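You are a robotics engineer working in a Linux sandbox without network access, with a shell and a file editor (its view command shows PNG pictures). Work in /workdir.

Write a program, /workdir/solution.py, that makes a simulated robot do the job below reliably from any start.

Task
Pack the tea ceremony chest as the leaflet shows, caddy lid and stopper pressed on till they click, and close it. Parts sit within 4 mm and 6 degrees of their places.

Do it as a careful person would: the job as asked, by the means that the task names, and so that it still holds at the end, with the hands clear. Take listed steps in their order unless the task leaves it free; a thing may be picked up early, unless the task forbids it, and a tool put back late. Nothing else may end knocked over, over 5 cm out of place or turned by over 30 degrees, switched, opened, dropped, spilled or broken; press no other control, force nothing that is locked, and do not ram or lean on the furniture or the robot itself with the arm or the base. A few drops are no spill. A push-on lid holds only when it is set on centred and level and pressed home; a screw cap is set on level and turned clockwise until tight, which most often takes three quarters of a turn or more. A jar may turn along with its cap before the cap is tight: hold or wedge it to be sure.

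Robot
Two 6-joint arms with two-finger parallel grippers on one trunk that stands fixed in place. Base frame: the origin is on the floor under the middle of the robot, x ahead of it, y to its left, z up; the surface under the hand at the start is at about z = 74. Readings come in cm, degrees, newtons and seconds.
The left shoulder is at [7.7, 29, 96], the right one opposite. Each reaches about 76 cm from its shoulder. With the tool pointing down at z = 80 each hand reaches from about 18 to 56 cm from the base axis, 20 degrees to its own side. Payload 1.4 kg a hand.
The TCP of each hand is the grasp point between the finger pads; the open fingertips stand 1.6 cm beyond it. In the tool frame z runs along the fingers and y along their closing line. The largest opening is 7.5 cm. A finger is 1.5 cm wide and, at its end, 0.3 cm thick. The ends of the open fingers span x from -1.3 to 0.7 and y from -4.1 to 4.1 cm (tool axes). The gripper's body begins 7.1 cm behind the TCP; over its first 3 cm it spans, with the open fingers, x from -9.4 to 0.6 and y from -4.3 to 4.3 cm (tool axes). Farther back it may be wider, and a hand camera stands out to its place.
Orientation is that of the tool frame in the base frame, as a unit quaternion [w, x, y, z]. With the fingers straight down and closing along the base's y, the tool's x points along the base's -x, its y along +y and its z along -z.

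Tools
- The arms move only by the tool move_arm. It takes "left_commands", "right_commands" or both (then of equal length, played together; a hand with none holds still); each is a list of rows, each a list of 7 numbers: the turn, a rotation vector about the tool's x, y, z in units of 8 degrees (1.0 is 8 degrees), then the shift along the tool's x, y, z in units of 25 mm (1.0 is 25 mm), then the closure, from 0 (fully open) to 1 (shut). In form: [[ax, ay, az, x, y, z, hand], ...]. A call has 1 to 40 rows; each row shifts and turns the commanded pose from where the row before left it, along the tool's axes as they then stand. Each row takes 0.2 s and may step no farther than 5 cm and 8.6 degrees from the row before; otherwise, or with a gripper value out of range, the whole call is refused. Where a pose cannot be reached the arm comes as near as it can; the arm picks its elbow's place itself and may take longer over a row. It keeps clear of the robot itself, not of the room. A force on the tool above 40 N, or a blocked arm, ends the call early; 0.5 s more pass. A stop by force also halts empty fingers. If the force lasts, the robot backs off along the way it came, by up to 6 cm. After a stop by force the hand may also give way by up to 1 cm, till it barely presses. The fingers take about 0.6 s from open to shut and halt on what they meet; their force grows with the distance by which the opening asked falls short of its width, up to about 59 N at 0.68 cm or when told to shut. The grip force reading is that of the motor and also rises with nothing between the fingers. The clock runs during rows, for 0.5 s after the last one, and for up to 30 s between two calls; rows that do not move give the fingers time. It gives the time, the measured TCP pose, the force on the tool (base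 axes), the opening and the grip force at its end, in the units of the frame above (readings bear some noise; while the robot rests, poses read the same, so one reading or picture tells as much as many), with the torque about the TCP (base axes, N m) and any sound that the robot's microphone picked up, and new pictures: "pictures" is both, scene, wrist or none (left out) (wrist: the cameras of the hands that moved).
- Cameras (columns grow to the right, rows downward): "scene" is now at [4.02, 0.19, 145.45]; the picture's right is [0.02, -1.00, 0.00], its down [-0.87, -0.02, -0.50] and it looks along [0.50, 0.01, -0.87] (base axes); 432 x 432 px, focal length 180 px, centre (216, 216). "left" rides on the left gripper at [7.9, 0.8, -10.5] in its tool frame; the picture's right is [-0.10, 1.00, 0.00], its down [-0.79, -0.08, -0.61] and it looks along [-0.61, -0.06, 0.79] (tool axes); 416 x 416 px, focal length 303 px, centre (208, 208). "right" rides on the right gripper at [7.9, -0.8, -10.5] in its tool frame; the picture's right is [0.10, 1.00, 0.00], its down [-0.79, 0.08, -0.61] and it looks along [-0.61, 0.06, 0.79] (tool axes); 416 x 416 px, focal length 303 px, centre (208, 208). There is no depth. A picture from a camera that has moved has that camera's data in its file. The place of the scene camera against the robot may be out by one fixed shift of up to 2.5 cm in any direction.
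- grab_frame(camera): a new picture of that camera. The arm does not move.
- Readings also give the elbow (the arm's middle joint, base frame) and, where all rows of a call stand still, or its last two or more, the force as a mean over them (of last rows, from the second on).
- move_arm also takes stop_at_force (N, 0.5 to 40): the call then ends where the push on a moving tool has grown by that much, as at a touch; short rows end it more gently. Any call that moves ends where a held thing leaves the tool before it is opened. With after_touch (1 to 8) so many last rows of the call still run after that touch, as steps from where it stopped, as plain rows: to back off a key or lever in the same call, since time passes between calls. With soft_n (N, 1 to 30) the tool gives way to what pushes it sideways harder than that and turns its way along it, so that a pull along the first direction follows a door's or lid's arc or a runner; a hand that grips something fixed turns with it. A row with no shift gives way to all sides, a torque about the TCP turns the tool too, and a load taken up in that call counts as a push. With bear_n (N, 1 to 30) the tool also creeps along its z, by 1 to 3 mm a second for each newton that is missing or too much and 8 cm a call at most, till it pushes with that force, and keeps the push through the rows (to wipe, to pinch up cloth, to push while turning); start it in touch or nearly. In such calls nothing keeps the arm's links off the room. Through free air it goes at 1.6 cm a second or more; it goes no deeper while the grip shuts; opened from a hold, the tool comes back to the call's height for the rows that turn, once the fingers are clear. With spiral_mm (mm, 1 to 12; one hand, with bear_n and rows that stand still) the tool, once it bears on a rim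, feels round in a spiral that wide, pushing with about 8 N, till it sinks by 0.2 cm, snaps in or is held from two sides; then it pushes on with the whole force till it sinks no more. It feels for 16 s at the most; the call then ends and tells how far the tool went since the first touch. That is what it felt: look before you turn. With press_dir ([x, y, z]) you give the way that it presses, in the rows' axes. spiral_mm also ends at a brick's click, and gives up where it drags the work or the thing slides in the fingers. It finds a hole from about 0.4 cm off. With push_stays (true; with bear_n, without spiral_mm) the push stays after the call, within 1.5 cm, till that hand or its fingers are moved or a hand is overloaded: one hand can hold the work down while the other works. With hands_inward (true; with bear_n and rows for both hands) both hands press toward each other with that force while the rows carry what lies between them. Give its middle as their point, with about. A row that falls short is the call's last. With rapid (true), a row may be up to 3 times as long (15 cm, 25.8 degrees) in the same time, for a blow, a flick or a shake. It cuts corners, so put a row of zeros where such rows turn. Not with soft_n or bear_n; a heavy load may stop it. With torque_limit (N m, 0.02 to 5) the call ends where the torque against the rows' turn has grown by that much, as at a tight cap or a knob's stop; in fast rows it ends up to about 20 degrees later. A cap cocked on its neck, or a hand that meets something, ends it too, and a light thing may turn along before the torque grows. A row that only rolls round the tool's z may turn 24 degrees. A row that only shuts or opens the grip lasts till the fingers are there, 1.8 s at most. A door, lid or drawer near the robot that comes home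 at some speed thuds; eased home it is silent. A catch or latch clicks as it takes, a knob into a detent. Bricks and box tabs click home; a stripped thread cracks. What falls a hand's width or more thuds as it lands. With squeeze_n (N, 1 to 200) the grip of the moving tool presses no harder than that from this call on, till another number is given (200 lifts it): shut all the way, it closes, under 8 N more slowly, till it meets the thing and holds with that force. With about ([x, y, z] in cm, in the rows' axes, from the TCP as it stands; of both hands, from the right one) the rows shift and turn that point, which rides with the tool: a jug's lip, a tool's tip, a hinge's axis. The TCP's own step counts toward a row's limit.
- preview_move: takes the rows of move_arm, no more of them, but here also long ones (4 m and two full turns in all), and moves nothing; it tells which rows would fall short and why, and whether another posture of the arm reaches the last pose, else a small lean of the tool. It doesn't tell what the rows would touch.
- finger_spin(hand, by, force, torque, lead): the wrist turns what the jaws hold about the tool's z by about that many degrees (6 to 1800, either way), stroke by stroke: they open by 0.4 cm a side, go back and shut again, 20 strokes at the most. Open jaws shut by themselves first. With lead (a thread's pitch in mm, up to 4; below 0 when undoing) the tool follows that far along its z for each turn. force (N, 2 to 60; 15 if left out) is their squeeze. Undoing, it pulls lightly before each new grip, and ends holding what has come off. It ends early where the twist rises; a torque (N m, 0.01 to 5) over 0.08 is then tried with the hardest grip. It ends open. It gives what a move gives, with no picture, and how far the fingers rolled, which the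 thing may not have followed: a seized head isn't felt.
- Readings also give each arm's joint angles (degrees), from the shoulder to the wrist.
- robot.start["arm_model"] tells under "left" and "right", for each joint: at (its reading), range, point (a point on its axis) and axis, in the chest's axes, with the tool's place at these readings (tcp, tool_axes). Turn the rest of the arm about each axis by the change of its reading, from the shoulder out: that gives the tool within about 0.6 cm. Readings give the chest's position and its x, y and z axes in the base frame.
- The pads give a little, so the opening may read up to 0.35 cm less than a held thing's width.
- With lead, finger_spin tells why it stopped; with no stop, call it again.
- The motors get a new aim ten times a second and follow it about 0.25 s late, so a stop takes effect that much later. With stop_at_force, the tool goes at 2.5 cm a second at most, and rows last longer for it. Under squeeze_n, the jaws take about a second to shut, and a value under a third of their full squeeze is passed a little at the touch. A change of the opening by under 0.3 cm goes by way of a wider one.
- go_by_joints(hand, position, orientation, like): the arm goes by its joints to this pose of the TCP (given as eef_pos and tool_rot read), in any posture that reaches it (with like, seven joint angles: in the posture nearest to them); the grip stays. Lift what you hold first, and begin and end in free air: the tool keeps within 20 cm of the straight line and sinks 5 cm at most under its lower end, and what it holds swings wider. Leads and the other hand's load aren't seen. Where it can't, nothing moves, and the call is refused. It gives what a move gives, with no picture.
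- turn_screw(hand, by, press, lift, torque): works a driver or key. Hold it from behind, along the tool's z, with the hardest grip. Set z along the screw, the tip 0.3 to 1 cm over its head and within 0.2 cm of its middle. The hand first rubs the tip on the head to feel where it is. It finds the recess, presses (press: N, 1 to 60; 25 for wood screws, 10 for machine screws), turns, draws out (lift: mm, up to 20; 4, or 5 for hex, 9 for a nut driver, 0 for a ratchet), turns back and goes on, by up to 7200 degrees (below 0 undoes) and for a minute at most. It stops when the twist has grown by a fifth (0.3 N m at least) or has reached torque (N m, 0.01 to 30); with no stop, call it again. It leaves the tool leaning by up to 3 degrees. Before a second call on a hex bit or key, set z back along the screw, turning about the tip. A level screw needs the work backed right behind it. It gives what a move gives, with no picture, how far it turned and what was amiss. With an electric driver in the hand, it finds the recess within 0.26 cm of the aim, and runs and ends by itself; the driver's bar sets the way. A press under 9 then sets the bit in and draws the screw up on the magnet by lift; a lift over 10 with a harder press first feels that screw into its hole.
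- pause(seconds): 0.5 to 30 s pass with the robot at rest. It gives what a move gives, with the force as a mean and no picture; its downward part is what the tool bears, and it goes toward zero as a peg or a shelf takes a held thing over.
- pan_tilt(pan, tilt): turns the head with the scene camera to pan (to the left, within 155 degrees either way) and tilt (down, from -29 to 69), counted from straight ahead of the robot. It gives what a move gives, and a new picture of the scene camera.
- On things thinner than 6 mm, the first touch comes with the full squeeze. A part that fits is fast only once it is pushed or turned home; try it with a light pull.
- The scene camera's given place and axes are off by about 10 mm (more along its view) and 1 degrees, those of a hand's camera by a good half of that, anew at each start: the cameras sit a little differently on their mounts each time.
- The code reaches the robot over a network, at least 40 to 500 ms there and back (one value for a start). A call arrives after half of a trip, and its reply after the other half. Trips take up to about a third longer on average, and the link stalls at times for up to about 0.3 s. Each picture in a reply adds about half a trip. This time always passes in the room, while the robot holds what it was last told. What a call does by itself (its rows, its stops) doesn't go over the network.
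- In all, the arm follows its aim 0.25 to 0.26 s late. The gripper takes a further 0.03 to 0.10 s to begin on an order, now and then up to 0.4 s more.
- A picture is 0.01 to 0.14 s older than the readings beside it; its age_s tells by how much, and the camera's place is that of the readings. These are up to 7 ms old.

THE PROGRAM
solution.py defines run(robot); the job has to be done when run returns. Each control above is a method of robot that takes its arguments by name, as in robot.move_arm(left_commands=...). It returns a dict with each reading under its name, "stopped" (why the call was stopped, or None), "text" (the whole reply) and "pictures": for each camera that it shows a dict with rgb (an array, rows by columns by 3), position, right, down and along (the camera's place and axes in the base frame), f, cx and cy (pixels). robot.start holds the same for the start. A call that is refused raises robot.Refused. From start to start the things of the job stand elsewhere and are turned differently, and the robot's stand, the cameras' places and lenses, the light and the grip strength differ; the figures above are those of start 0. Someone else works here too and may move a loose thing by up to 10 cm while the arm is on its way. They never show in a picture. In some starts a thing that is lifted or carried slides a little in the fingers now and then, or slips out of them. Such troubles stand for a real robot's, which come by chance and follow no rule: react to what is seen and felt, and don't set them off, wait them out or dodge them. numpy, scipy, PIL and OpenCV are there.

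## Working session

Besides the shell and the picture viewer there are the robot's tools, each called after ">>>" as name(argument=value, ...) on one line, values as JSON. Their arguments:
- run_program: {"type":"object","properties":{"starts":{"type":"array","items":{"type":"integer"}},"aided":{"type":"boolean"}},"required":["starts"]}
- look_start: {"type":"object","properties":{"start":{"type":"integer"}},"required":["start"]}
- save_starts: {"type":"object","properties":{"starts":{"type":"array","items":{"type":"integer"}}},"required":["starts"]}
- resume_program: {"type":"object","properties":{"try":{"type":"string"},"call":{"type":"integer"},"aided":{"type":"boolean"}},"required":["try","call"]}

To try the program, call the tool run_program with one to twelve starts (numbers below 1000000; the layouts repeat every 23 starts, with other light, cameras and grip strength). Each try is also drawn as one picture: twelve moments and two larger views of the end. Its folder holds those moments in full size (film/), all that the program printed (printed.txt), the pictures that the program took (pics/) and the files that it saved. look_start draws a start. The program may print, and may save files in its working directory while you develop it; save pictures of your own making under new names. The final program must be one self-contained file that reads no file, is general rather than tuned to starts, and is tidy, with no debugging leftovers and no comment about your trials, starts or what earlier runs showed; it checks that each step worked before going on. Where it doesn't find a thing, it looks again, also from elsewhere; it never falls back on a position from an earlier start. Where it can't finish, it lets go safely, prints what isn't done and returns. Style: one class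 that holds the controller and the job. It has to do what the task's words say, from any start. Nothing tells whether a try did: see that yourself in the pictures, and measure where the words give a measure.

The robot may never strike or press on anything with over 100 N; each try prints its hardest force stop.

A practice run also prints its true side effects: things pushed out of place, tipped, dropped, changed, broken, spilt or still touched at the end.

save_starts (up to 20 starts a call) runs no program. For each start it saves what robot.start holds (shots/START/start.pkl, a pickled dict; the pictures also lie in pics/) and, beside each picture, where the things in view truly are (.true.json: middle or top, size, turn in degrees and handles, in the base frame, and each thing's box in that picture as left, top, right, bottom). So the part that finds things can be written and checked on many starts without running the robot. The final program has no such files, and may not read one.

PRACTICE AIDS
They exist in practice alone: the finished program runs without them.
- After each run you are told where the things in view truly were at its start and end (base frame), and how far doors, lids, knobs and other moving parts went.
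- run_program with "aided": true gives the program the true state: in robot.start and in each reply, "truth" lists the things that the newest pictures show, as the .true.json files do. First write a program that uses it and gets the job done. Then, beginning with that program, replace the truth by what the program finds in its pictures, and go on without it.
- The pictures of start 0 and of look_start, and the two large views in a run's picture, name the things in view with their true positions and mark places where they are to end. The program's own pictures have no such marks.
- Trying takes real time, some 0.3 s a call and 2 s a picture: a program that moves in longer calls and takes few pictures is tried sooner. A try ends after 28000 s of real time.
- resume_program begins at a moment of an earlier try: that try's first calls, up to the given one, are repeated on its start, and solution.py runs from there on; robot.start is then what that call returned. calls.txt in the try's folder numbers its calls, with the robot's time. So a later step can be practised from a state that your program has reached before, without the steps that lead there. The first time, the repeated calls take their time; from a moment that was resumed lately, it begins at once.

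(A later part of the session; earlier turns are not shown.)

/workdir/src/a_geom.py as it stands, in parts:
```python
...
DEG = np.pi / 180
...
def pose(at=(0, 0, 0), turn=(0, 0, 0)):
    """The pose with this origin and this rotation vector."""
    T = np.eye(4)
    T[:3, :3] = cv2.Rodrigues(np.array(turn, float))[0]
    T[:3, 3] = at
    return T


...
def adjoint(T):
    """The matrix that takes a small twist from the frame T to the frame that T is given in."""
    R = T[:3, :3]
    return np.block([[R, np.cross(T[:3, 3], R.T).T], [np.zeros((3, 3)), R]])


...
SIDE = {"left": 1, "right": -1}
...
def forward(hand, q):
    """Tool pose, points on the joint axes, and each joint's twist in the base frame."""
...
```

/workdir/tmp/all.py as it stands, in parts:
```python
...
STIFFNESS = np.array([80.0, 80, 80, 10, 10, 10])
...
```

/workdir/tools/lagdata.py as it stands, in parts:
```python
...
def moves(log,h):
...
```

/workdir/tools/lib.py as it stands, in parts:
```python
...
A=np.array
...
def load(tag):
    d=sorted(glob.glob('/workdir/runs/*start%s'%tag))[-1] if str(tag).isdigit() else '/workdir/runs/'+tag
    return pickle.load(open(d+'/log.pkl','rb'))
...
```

View /workdir/tmp/m.png

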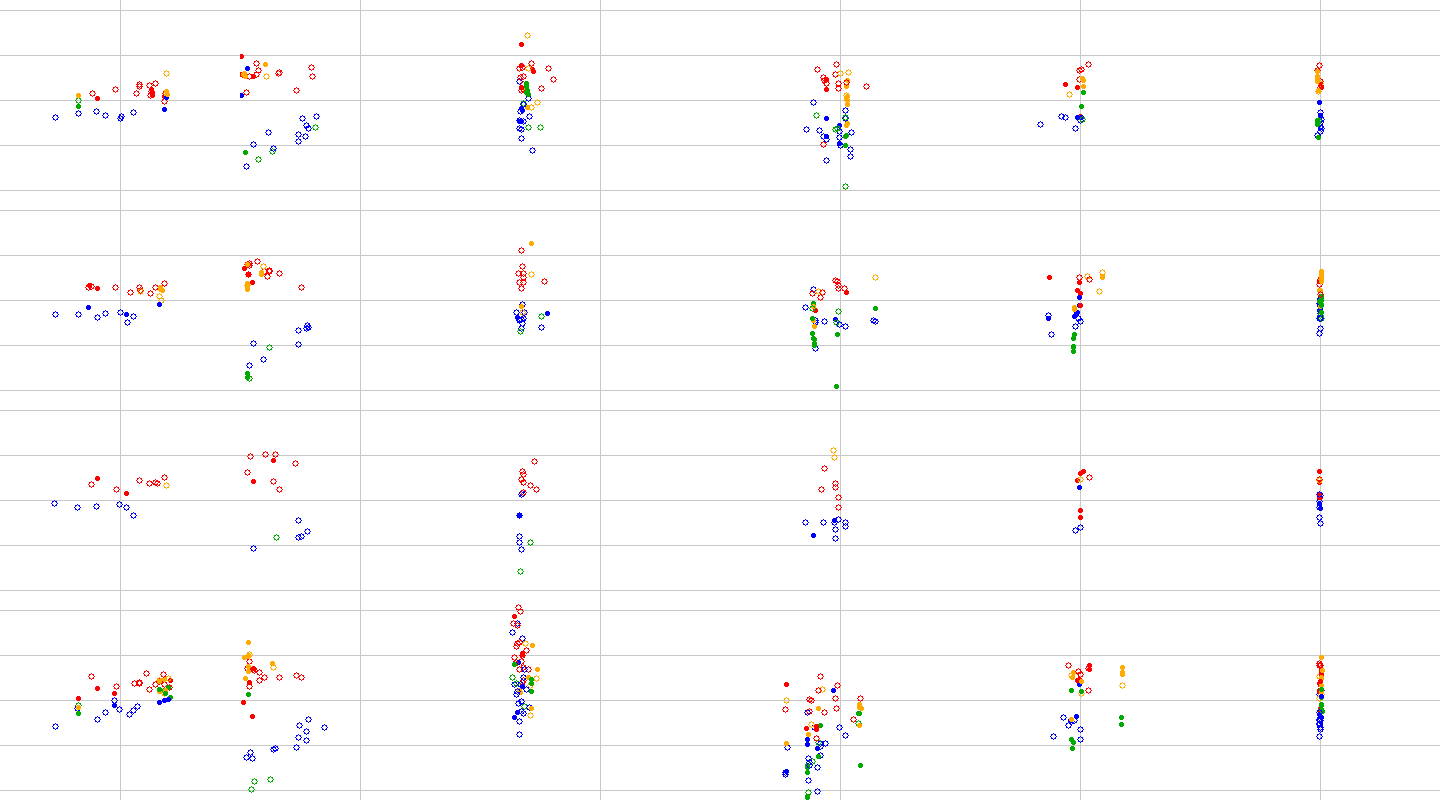

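```bash
cd /workdir/tools && python - <<'E'
from lagdata import *
log=load('017_start13');h='right'
for i,(n,k,r) in enumerate(log[:4]):
    if n=='go_by_joints' and k['hand']==h: print(k['position'],r['right_eef_pos'],r['right_joint angles'],k['like'])
for m in moves(log,h):
    d=(m.q-m.qb)/DEG
    if abs(d).max()>1.5: print(m.i,(m.q/DEG).round(),''.join('+' if x>.2 else '-' if x<-.2 else '0' for x in (m.C[-1]-m.C[max(0,len(m.C)-6)])/DEG),(m.C[-1]-m.q)/DEG,m.held)
E
```

```text
[25.558614210303798, -47.400774106652165, 98.94002048593367] [25.56, -47.4, 98.94] [-35.6, 5.0, 0.0, 97.3, 77.5, 90.8, -35.5] [-35.56232301649035, 5.002245195787259, 0.0, 97.28547329004071, 77.48466946140518, 90.77705348556377, -35.4966823449955]
3 [30. 30. 68. 76. 89. -0.] ++-00+ [ 0.23  0.5  -0.03  0.21  0.34  0.35] False
4 [ 45.   7. 101.  72.  90.   0.] +-+-00 [ 0.35 -0.84  0.72 -0.79  0.43 -0.19] False
5 [ -0.   0. 109.  71.  91.  -1.] --+-00 [-0.22 -0.43  0.44 -0.7  -0.46  0.35] False
6 [-42.   5. 104.  71.  90.  -0.] -+-00+ [-0.18  0.49 -0.3   0.03 -0.43  0.36] False
7 [-28.  41.  52.  75.  90.   0.] ++-+00 [ 0.52  0.87 -0.77  0.51 -0.04 -0.27] False
8 [-4. 44. 48. 75. 90.  0.] +0-000 [ 0.29  0.7  -0.47  0.44  0.46 -0.3 ] False
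9 [20. 45. 46. 74. 90.  0.] +00-00 [ 0.38 -0.13  0.6  -0.61  0.44 -0.28] False
10 [36. 46. 46. 70. 90.  0.] +00-00 [ 0.35 -0.06 -0.28 -0.28  0.48 -0.43] False
11 [ 13.  40.  57.  80.  79. -74.] 000000 [-0.24 -1.3   0.86  0.04 -0.46 -0.46] False
12 [-23.  40.  54.  83.  80. -83.] 000000 [-0.42 -0.36  1.38 -0.19  0.44 -0.51] False
13 [-22.   6. 104.  70.  80. -87.] +-+-0- [ 0.26 -0.56  0.38 -0.61  0.1  -0.61] False
14 [ 20.  19.  88.  72. 105.  84.] ++-0++ [ 0.38  0.49 -0.25  0.33  0.7   0.77] False
15 [-65.   0. 108.  62.  91.   0.] --+--- [-0.59 -0.71  0.68 -0.97 -0.89 -0.8 ] False
17 [ 50.  40.  84.  45.  83. -36.] 0++-++ [ 0.28  0.66  0.49 -1.04 -0.17  0.13] False
19 [ 50.  42.  87.  39.  83. -35.] +++--+ [ 0.44  0.67  1.09 -1.23 -0.45  0.37] False
21 [ 51.  44.  89.  36.  83. -35.] 0++-00 [ 0.33  0.71  0.68 -0.97 -0.37  0.19] False
23 [ 50.  40.  85.  44.  83. -35.] ---+0- [ 0.05 -1.8  -0.13  0.23 -0.08 -0.32] True
25 [-42.  27. 110.  31.  92.   7.] ++---- [-0.12  0.51 -0.34 -0.9   0.13  0.03] True
27 [-42.  31. 112.  23.  92.   7.] -++-0- [-0.29  0.72  0.47 -0.94  0.24 -0.18] True
32 [-41.  27. 109.  31.  92.   7.] +--+0+ [ 0.03 -1.08 -0.18  0.21 -0.08 -0.  ] False
33 [ 39.  55.  46.  66.  78. -45.] ++-+-- [ 0.4  -0.34  1.7  -0.87 -0.47 -0.55] False
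35 [ 40.  56.  52.  59.  78. -46.] 0-+-00 [ 0.39 -1.73  1.65 -1.5  -0.52 -0.35] False
37 [ 40.  56.  55.  57.  77. -46.] 0++-0+ [ 0.43 -1.54  2.05 -2.03 -0.19  0.22] False
42 [ 49.  28. 103.  34.  79. -36.] +-+-++ [ 0.48 -1.77  1.26 -1.38  0.55  0.52] True
45 [ 48.  23.  95.  47.  79. -37.] 0--+00 [ 0.   -1.1  -0.08 -0.   -0.02 -0.33] False
47 [ -5.  59.  50.  41. 101.  28.] -+0-0+ [-0.01  0.28  1.51 -1.62  0.22  0.21] False
49 [ -5.  60.  56.  35. 102.  28.] -++-++ [-0.13  0.2   1.69 -1.66  0.64  0.68] False
51 [ -5.  61.  57.  33. 102.  29.] +++-+0 [ 0.14  0.07  2.55 -2.44  0.68  0.57] False
53 [ -5.  61.  57.  33. 102.  29.] +0-++- [ 0.22 -0.38  0.35 -0.21  0.76  0.13] False
54 [ -5.  61.  59.  32. 102.  29.] --+--+ [ 0.08 -0.82  0.81 -1.04  0.24  0.56] False
57 [ -5.  59.  51.  42. 102.  29.] 0--+00 [-0.01 -1.81  0.5  -0.    0.18  0.09] True
59 [ 45.  44.  66.  81. 133. 113.] +++-++ [ 0.15  0.58  0.24 -0.8   0.32  0.12] True
62 [ 45.  49.  76.  66. 133. 114.] 0++-00 [ 0.45  1.02  0.33 -0.53  0.39  0.33] True
86 [ 45.  45.  67.  80. 134. 114.] 0--+00 [-0.01 -1.18  0.23  0.04  0.14  0.09] False
89 [10. 38. 69. 55. 91.  5.] --+--- [-0.32 -1.38  1.19 -1.38 -0.66 -0.66] False
91 [10. 43. 81. 38. 91.  5.] 0++--- [-0.08  0.3   1.96 -1.78 -0.8  -0.52] False
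93 [10. 44. 84. 34. 90.  5.] -++-00 [-0.23  0.39  0.98 -1.31 -0.72 -0.28] False
98 [10. 39. 69. 56. 90.  5.] 0--+00 [-0.   -1.98  0.37 -0.55  0.04 -0.  ] True
100 [39. 42. 62. 58. 85.  1.] ++---- [ 0.43  0.22  0.57 -1.38 -0.31  0.08] True
104 [40. 45. 76. 41. 85.  1.] 0++-00 [ 0.41  0.29  1.27 -2.06 -0.69  0.49] True
124 [39. 43. 64. 56. 84.  1.] 0--+00 [-0.05 -1.29  0.12  0.01 -0.16 -0.21] False
136 [-15.   0. 108.  63.  90.  -1.] --+++0 [-0.27 -0.9   1.29 -0.4   0.56  0.34] False
138 [  14.   36.   73.   79.   61. -108.] ++-+-- [ 0.37  0.43  0.67 -0.43 -0.82 -0.44] False
182 [ 17.   6. 107.  50.  75. -41.] +-+-++ [ 0.42 -1.06  1.25 -1.44  0.76  0.82] False
184 [ 43. -14. 126.  45.  89.   4.] +-+-++ [ 0.56 -0.62  0.95 -1.29  0.64  0.77] False
186 [ 17.   5. 107.  50.  76. -41.] -+-+-- [-0.14  0.54  0.18 -0.25 -0.58 -0.45] False
193 [ 26.  34.  80.  58.  70. -72.] ++-+-- [ 0.59  0.61  0.35 -0.28 -0.38 -0.27] False
```

```bash
cd /workdir/tools && python - <<'E'
from lagdata import *
log=load('017_start13');h='right'
for m in moves(log,h):
    r=log[m.i][2];T,_,tw=forward(h,m.q);J=adjoint(pose(-T[:3,3]))@tw
    tau=J[:3].T@A(r[h+'_wrist_force'])*.01+J[3:].T@A(r[h+'_moment'])
    lag=m.C[-1]-m.q;seen=-tau/STIFFNESS
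    if m.i in (4,7,11,12,19,23,27,33,35,37,38,39,42,45,47,49,51,52,53,54,57,59,62,86,89,91,93,98,104,124,182): print(m.i,lag/DEG,seen/DEG,(J@(lag-seen))[:3],r[h+'_wrist_force'])
E
```

```text
4 [ 0.35 -0.84  0.72 -0.79  0.43 -0.19] [ 0.17  0.16  0.53  2.39 -0.4   0.1 ] [1.01 0.75 0.09] [2.1, 0.9, 1.1]
7 [ 0.52  0.87 -0.77  0.51 -0.04 -0.27] [ 0.2  -0.91 -1.43 -8.68 -0.66  0.06] [-3.63  2.   -1.73] [-5.9, 2.5, -3.1]
11 [-0.24 -1.3   0.86  0.04 -0.46 -0.46] [-0.49  0.41  1.    7.16  1.29  1.02] [3.02 1.4  1.28] [4.6, 2.6, 1.2]
12 [-0.42 -0.36  1.38 -0.19  0.44 -0.51] [ 0.05 -0.04 -0.05 -0.05  0.22 -0.36] [-0.58 -0.23 -0.39] [-0.3, 0.1, -0.3]
19 [ 0.44  0.67  1.09 -1.23 -0.45  0.37] [ 0.03  0.54  0.33  0.19 -0.2   0.16] [-0.25  0.32 -0.39] [0.2, 0.0, 1.8]
23 [ 0.05 -1.8  -0.13  0.23 -0.08 -0.32] [-0.04 -0.98 -0.72 -0.98  0.1  -0.09] [-0.5  -0.43  0.33] [-0.7, -0.6, -3.2]
27 [-0.29  0.72  0.47 -0.94  0.24 -0.18] [ 0.07 -0.06 -0.15 -0.99 -0.   -0.03] [-0.73  0.24 -0.69] [-0.5, 0.1, 0.2]
33 [ 0.4  -0.34  1.7  -0.87 -0.47 -0.55] [-0.06  1.1   1.6  10.37 -0.02  0.84] [3.57 3.56 1.69] [5.7, 5.2, 2.1]
35 [ 0.39 -1.73  1.65 -1.5  -0.52 -0.35] [ 0.    0.96  1.57 10.09 -0.1   0.85] [3.98 3.81 2.76] [5.6, 4.9, 1.2]
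37 [ 0.43 -1.54  2.05 -2.03 -0.19  0.22] [ 0.09  0.33  0.88  6.54 -0.42  0.8 ] [2.59 2.4  1.41] [3.9, 3.0, -0.2]
38 [ 0.19 -0.48  0.84 -1.08 -0.33  0.03] [ 0.18 -0.22 -0.43 -3.05 -0.63 -0.58] [-1.08 -0.94 -0.47] [-1.3, -1.6, 0.0]
39 [ 0.12 -1.82  0.84 -0.66 -0.45 -0.07] [ 0.02 -0.47 -0.02  2.16 -0.3   0.43] [0.79 0.79 0.88] [1.3, 1.0, -1.8]
42 [ 0.48 -1.77  1.26 -1.38  0.55  0.52] [ 0.17 -0.61  0.87  7.72 -0.71  1.07] [2.69 2.81 1.07] [4.8, 4.7, -4.0]
45 [ 0.   -1.1  -0.08 -0.   -0.02 -0.33] [-0.07 -0.53 -0.42 -0.46  0.01 -0.01] [-0.23 -0.2   0.19] [-0.3, 0.0, -2.0]
47 [-0.01  0.28  1.51 -1.62  0.22  0.21] [-0.    0.08 -0.39 -4.14 -0.04  0.65] [-1.91  0.06 -1.67] [-3.2, 0.3, 1.0]
49 [-0.13  0.2   1.69 -1.66  0.64  0.68] [ 0.02  0.44  0.19 -0.17 -0.03  0.39] [-0.11 -0.32 -0.4 ] [-0.4, -0.1, 1.3]
51 [ 0.14  0.07  2.55 -2.44  0.68  0.57] [-0.32  0.22 -0.04 -1.38  0.77  0.27] [-0.77  0.59 -1.19] [-1.0, 0.8, 1.0]
52 [ 0.07 -0.69  1.85 -1.58  0.22  0.62] [-0.12  0.4   0.72  4.43  0.37 -0.19] [2.19 0.09 1.3 ] [3.5, -0.2, 0.0]
53 [ 0.22 -0.38  0.35 -0.21  0.76  0.13] [ 0.1  -0.51 -0.83 -4.85  0.08  0.3 ] [-2.49  0.13 -1.48] [-4.0, 0.2, -0.3]
54 [ 0.08 -0.82  0.81 -1.04  0.24  0.56] [ 0.13  0.17  0.93  6.86 -0.19 -0.48] [ 3.55 -0.42  2.17] [5.9, -1.0, -1.3]
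57 [-0.01 -1.81  0.5  -0.    0.18  0.09] [-0.14 -0.34  0.08  2.36  0.65 -0.45] [1.11 0.21 1.53] [1.9, 0.1, -1.4]
59 [ 0.15  0.58  0.24 -0.8   0.32  0.12] [ 0.34 -0.37 -0.69 -4.07  0.34  0.93] [-1.24 -1.4  -0.93] [-1.8, -2.5, -0.7]
62 [ 0.45  1.02  0.33 -0.53  0.39  0.33] [ 0.07 -0.13 -0.03  0.34 -0.28  0.04] [-0.1   0.04 -0.89] [0.4, -0.1, -0.5]
86 [-0.01 -1.18  0.23  0.04  0.14  0.09] [-0.17 -0.49 -0.25  0.61  1.35 -0.14] [-0.23  0.38  0.1 ] [-0.4, 0.4, -1.8]
89 [-0.32 -1.38  1.19 -1.38 -0.66 -0.66] [-0.21 -0.27  0.13  2.34  0.51 -0.29] [1.14 0.42 0.54] [1.8, 1.0, -1.0]
91 [-0.08  0.3   1.96 -1.78 -0.8  -0.52] [ 0.07  0.22 -0.01 -1.11 -0.45 -0.2 ] [-0.84 -0.19 -0.95] [-0.7, -0.2, 1.0]
93 [-0.23  0.39  0.98 -1.31 -0.72 -0.28] [-0.32  0.5   0.39  0.8   0.84 -0.64] [ 0.46  0.64 -0.06] [0.4, 1.2, 1.5]
98 [-0.   -1.98  0.37 -0.55  0.04 -0.  ] [-0.4  -1.69 -1.16 -1.27  0.79 -0.3 ] [-1.06  0.39 -0.54] [-1.0, 1.1, -5.5]
104 [ 0.41  0.29  1.27 -2.06 -0.69  0.49] [ 0.11  0.08 -0.05 -0.86 -0.8   0.39] [-0.36 -0.   -0.73] [-0.1, -0.6, 0.5]
124 [-0.05 -1.29  0.12  0.01 -0.16 -0.21] [ 0.15 -0.86 -0.41  0.7  -0.78  0.13] [ 0.32 -0.22  0.1 ] [0.7, 0.1, -2.8]
182 [ 0.42 -1.06  1.25 -1.44  0.76  0.82] [0.03 0.29 0.7  3.08 0.16 0.58] [1.57 0.55 0.75] [2.3, 0.5, 1.4]
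```

```bash
cd /workdir/tools && python - <<'E'
from lagdata import *
import copy
logs=[load('017_start%d'%s) for s in (0,11,13,19)]
def stats(f,fitE=False):
  out=[]
  for log in logs:
    l2=[(n,{a:([f(A(row)) for row in b] if a.endswith('commands') else b) for a,b in k.items()},r) for n,k,r in log]
    for h in SIDE:
        X=[];Y=[];Jn=[]
        for m in moves(l2,h):
            T,_,tw=forward(h,m.q);Ji=np.linalg.inv(adjoint(pose((-35,0,-90)))@tw)
            for j in range(6):
                d=(m.q-m.qb)[j]/DEG;dc=np.diff(m.C[:,j]);mono=abs(dc.sum())>.9*abs(dc).sum()
                if abs(d)>1.5 and mono and not m.held:
                    x=np.zeros(14);x[j]=np.sign(d);x[6]=(j==1)*m.load[1];x[7]=x[6]*np.sign(d);x[8:]=Ji[j]/DEG*fitE*[1,1,1,DEG,DEG,DEG]
                    X.append(x);Y.append((m.C[-1]-m.q)[j]/DEG)
        X,Y=A(X),A(Y);c=np.linalg.lstsq(X,Y,rcond=None)[0];out.append((Y-X@c).std())
        if fitE: print(c)
  return A(out)
print(stats(lambda r:r))
for d in (2,3): print(d,stats(lambda r:r.round(d)))
print(stats(lambda r:r,True))
E
```

```text
[0.28 0.18 0.21 0.38 0.25 0.61 0.2  0.25]
2 [0.5  0.44 0.57 0.53 0.51 0.45 0.32 0.51]
3 [0.29 0.2  0.21 0.41 0.25 0.6  0.21 0.25]
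[ 0.26  0.19  0.47  0.54  0.58  0.53  0.02 -0.06  0.05  0.04 -0.05  0.02 -0.1   0.05]
[ 0.32  0.05  0.49  0.36  0.52  0.39  0.04 -0.09  0.01 -0.02 -0.07  0.03  0.13 -0.06]
[ 0.25 -0.22  0.57  0.5   0.52  0.34  0.01 -0.12  0.03 -0.01  0.1   0.03 -0.19  0.02]
[ 0.26  0.45  0.37  0.43  0.47  0.41 -0.02 -0.03 -0.12  0.05  0.1   0.04 -0.04 -0.08]
[ 0.3   0.15  0.49  0.43  0.58  0.28  0.02 -0.08  0.02 -0.11 -0.02 -0.07  0.02 -0.01]
[ 0.26  0.25  0.46  0.6   0.6   0.46  0.   -0.06 -0.22 -0.03 -0.17 -0.1   0.07  0.11]
[ 0.32  0.16  0.45  0.57  0.58  0.52 -0.   -0.06  0.09  0.    0.13  0.03 -0.23  0.09]
[ 0.3   0.28  0.55  0.49  0.5   0.44  0.02 -0.06  0.05 -0.04  0.07  0.   -0.11  0.03]
[0.26 0.17 0.2  0.29 0.23 0.36 0.17 0.22]
```

```bash
cd /workdir && tail -qn1 runs/017_*/printed.txt; cat tools/t_plan.py; python - <<'E'
import pickle
l=pickle.load(open('runs/017_start0/log.pkl','rb'))
print([ (n,r['clock']) for n,k,r in l[:4]]); print(l[0][2]['arm_model']['left'] if 0 else [j['range'] for j in l[0][2]['arm_model']['left']['joints']] if 'joints' in l[0][2]['arm_model']['left'] else list(l[0][2]['arm_model']['left']))
E
du -sh runs; df -h . | tail -1
```

```text
calls 198 real 539 cpu 67
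calls 476 real 1071 cpu 132
calls 209 real 535 cpu 60
calls 188 real 533 cpu 104
from lib import *
import lib,layouts,io,contextlib
class Fake:
    class Refused(Exception): pass
    def __init__(s): s.start=pickle.load(open('/workdir/shots/0/start.pkl','rb'))
def world(s):
    tr={SH[n]:t for n,t in layouts.truth(s).items() if n in SH};W={};b=tr['board']
    if 'holder' not in tr: tr['holder']=dict(centre=[64,25,76],tilt=0,yaw=0,foot_top_z=[74])
    if 'tube' not in tr: tr['tube']=dict(centre=[57.1,-27.5,77],tilt=0,yaw=0,foot_top_z=[75])
    for n in PARTS:
        t=tr[n];T=tpose(n,t)
        if t['tilt']:
            if not PARTS[n].round: c=[about_middle(n,A(t['centre']),yawed((t['yaw']+90)*DEG)@pose(turn=t['tilt']*DEG*A([np.sin(a),np.cos(a),0]))) for a in np.arange(0,360,3)*DEG]
            elif t['tilt']>60: c=[about_middle(n,A(t['centre']),yawed((t['yaw']%180-90)*DEG)@pose(turn=(0,t['tilt']*DEG,0)))]
            else: c=[about_middle(n,A(t['centre']),yawed(a)@pose(turn=(0,t['tilt']*DEG,0))) for a in np.arange(0,360,10)*DEG]
            T=max(c,key=lambda T:clearance(apply(T,PARTS[n].points),{'board':W['board']}).min())
        W[n]=T
    return W
class Sim(Packer):
    rows=0;worst=(9,'')
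    def survey(s):
        for h in SIDE: s.anchor(h);s.put(h+' base',pose((s.rng.normal()*.9,0,0))@s.at(h+' base'));s.arms[h].errors[0]=s.rng.normal(size=6)*STRAIN_DOUBT[0]
        for n,T in s.W.items(): s.put(n,T,None if n=='board' else 'board')
    def anchor(s,h): s.arms[h].lost=False
    def look(s,*h): s.rows+=3*len(h);return []
    def confirm(s,*a): return True
    def press(s,*a): return True
    def seat(s,h,n,tool,e): s.line(h,tool);return True
    def search(s,n): s.out.append('SEARCH')
    def rake(s,n):
        s.out.append('RAKE');s.quiet=1;Packer.rake(s,n);s.quiet=0;T=s.at(n);s.put(n,shifted(T,-5*unit((T[:3,3]-shoulder('right'))*[1,1,0])),'board');return False
    quiet=0
    def follow(s,paths,free=True,rest=0,**o):
        for h,p in paths.items():
            s.rows+=len(p)+5;n=s.held(h)
            T=A([s.at(h+' base')@forward(h,q+(strains(h,q,np.zeros(6))*s.arms[h].errors[:4]).sum(0))[0] for q in p]);g=gaps(T,hand_balls(s.state.opening[h]),s.parts(n)).min()
            if g<-.12 and not s.quiet: s.out.append('HIT%.1f'%g)
            if n and not s.quiet:
                g=clearance(apply(T@s.nodes[n].local,PARTS[n].points),s.parts(n,*s.contents(n))).min()
                if g<-.2: s.out.append('PHIT%.1f'%g)
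            a=s.arm_gap(h,p[::2])
            if a<0.5: s.out.append('ARM%.1f'%a)
            s.state.q[h]=p[-1];s.state.strains[h]=strains(h,p[-1],np.zeros(6))
            if not n: s.state.opening[h]=s.arms[h].opening
    def send(s,c,**o): s.rows+=6;return {},True
    def set_opening(s,h,o): s.rows+=10;s.arms[h].opening=o;s.state.opening[h]=o or s.w
    def pick(s,n,plan):
        s.w=plan.width;G=plan.tool;T=s.at(n)@G
        s.out.append('%s%s:%.1f/%.0f'%(plan.hand[0].upper(),n[:4],apply(G,PAD)[2],np.arctan2(-G[2,0],-G[2,2])/DEG)+('' if plan.last else '>'));return Packer.pick(s,n,plan)
    def watch(s,*a,**k):
        r=Packer.watch(s,*a,**k)
        if not r: s.out.append('NOWATCH')
        return r
def one(a):
    a=int(a);P=Sim(Fake());P.W=world(a%23);P.rng=np.random.default_rng(a);P.out=[];t=time.time();lib.print=lambda *x:P.out.append('\n   !'+' '.join(map(str,x)))
    try: P.work()
    except Exception as e:
        import traceback;P.out.append('\n   FAIL '+(str(e) if isinstance(e,RuntimeError) else traceback.format_exc()[-700:]))
    o=[x for k,x in enumerate(P.out) if x not in P.out[max(0,k-3):k]]
    if 'brief' in os.environ: o=[x for k,x in enumerate(o) if ':' not in x or '>' in x or '!' in x or 'FAIL' in x or (k+1<len(o) and ':' not in o[k+1])]
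    return '%d chest%s sim%.0fs cpu%.0fs '%(a,P.at('chest')[:2,3].round(),P.rows*.2,time.time()-t)+' '.join(o)
if __name__=='__main__':
    from multiprocessing import Pool
    for o in Pool(2).imap(one,sys.argv[1:] or range(23)): print(o,flush=True)
[('start', 0.0), ('go_by_joints', 0.8), ('go_by_joints', 1.7), ('move_arm', 5.2)]
['at', 'range', 'point', 'axis', 'slides', 'tcp', 'tool_axes']
1000M	runs
/dev/vda        252G  3.0G   79G   4% /
```

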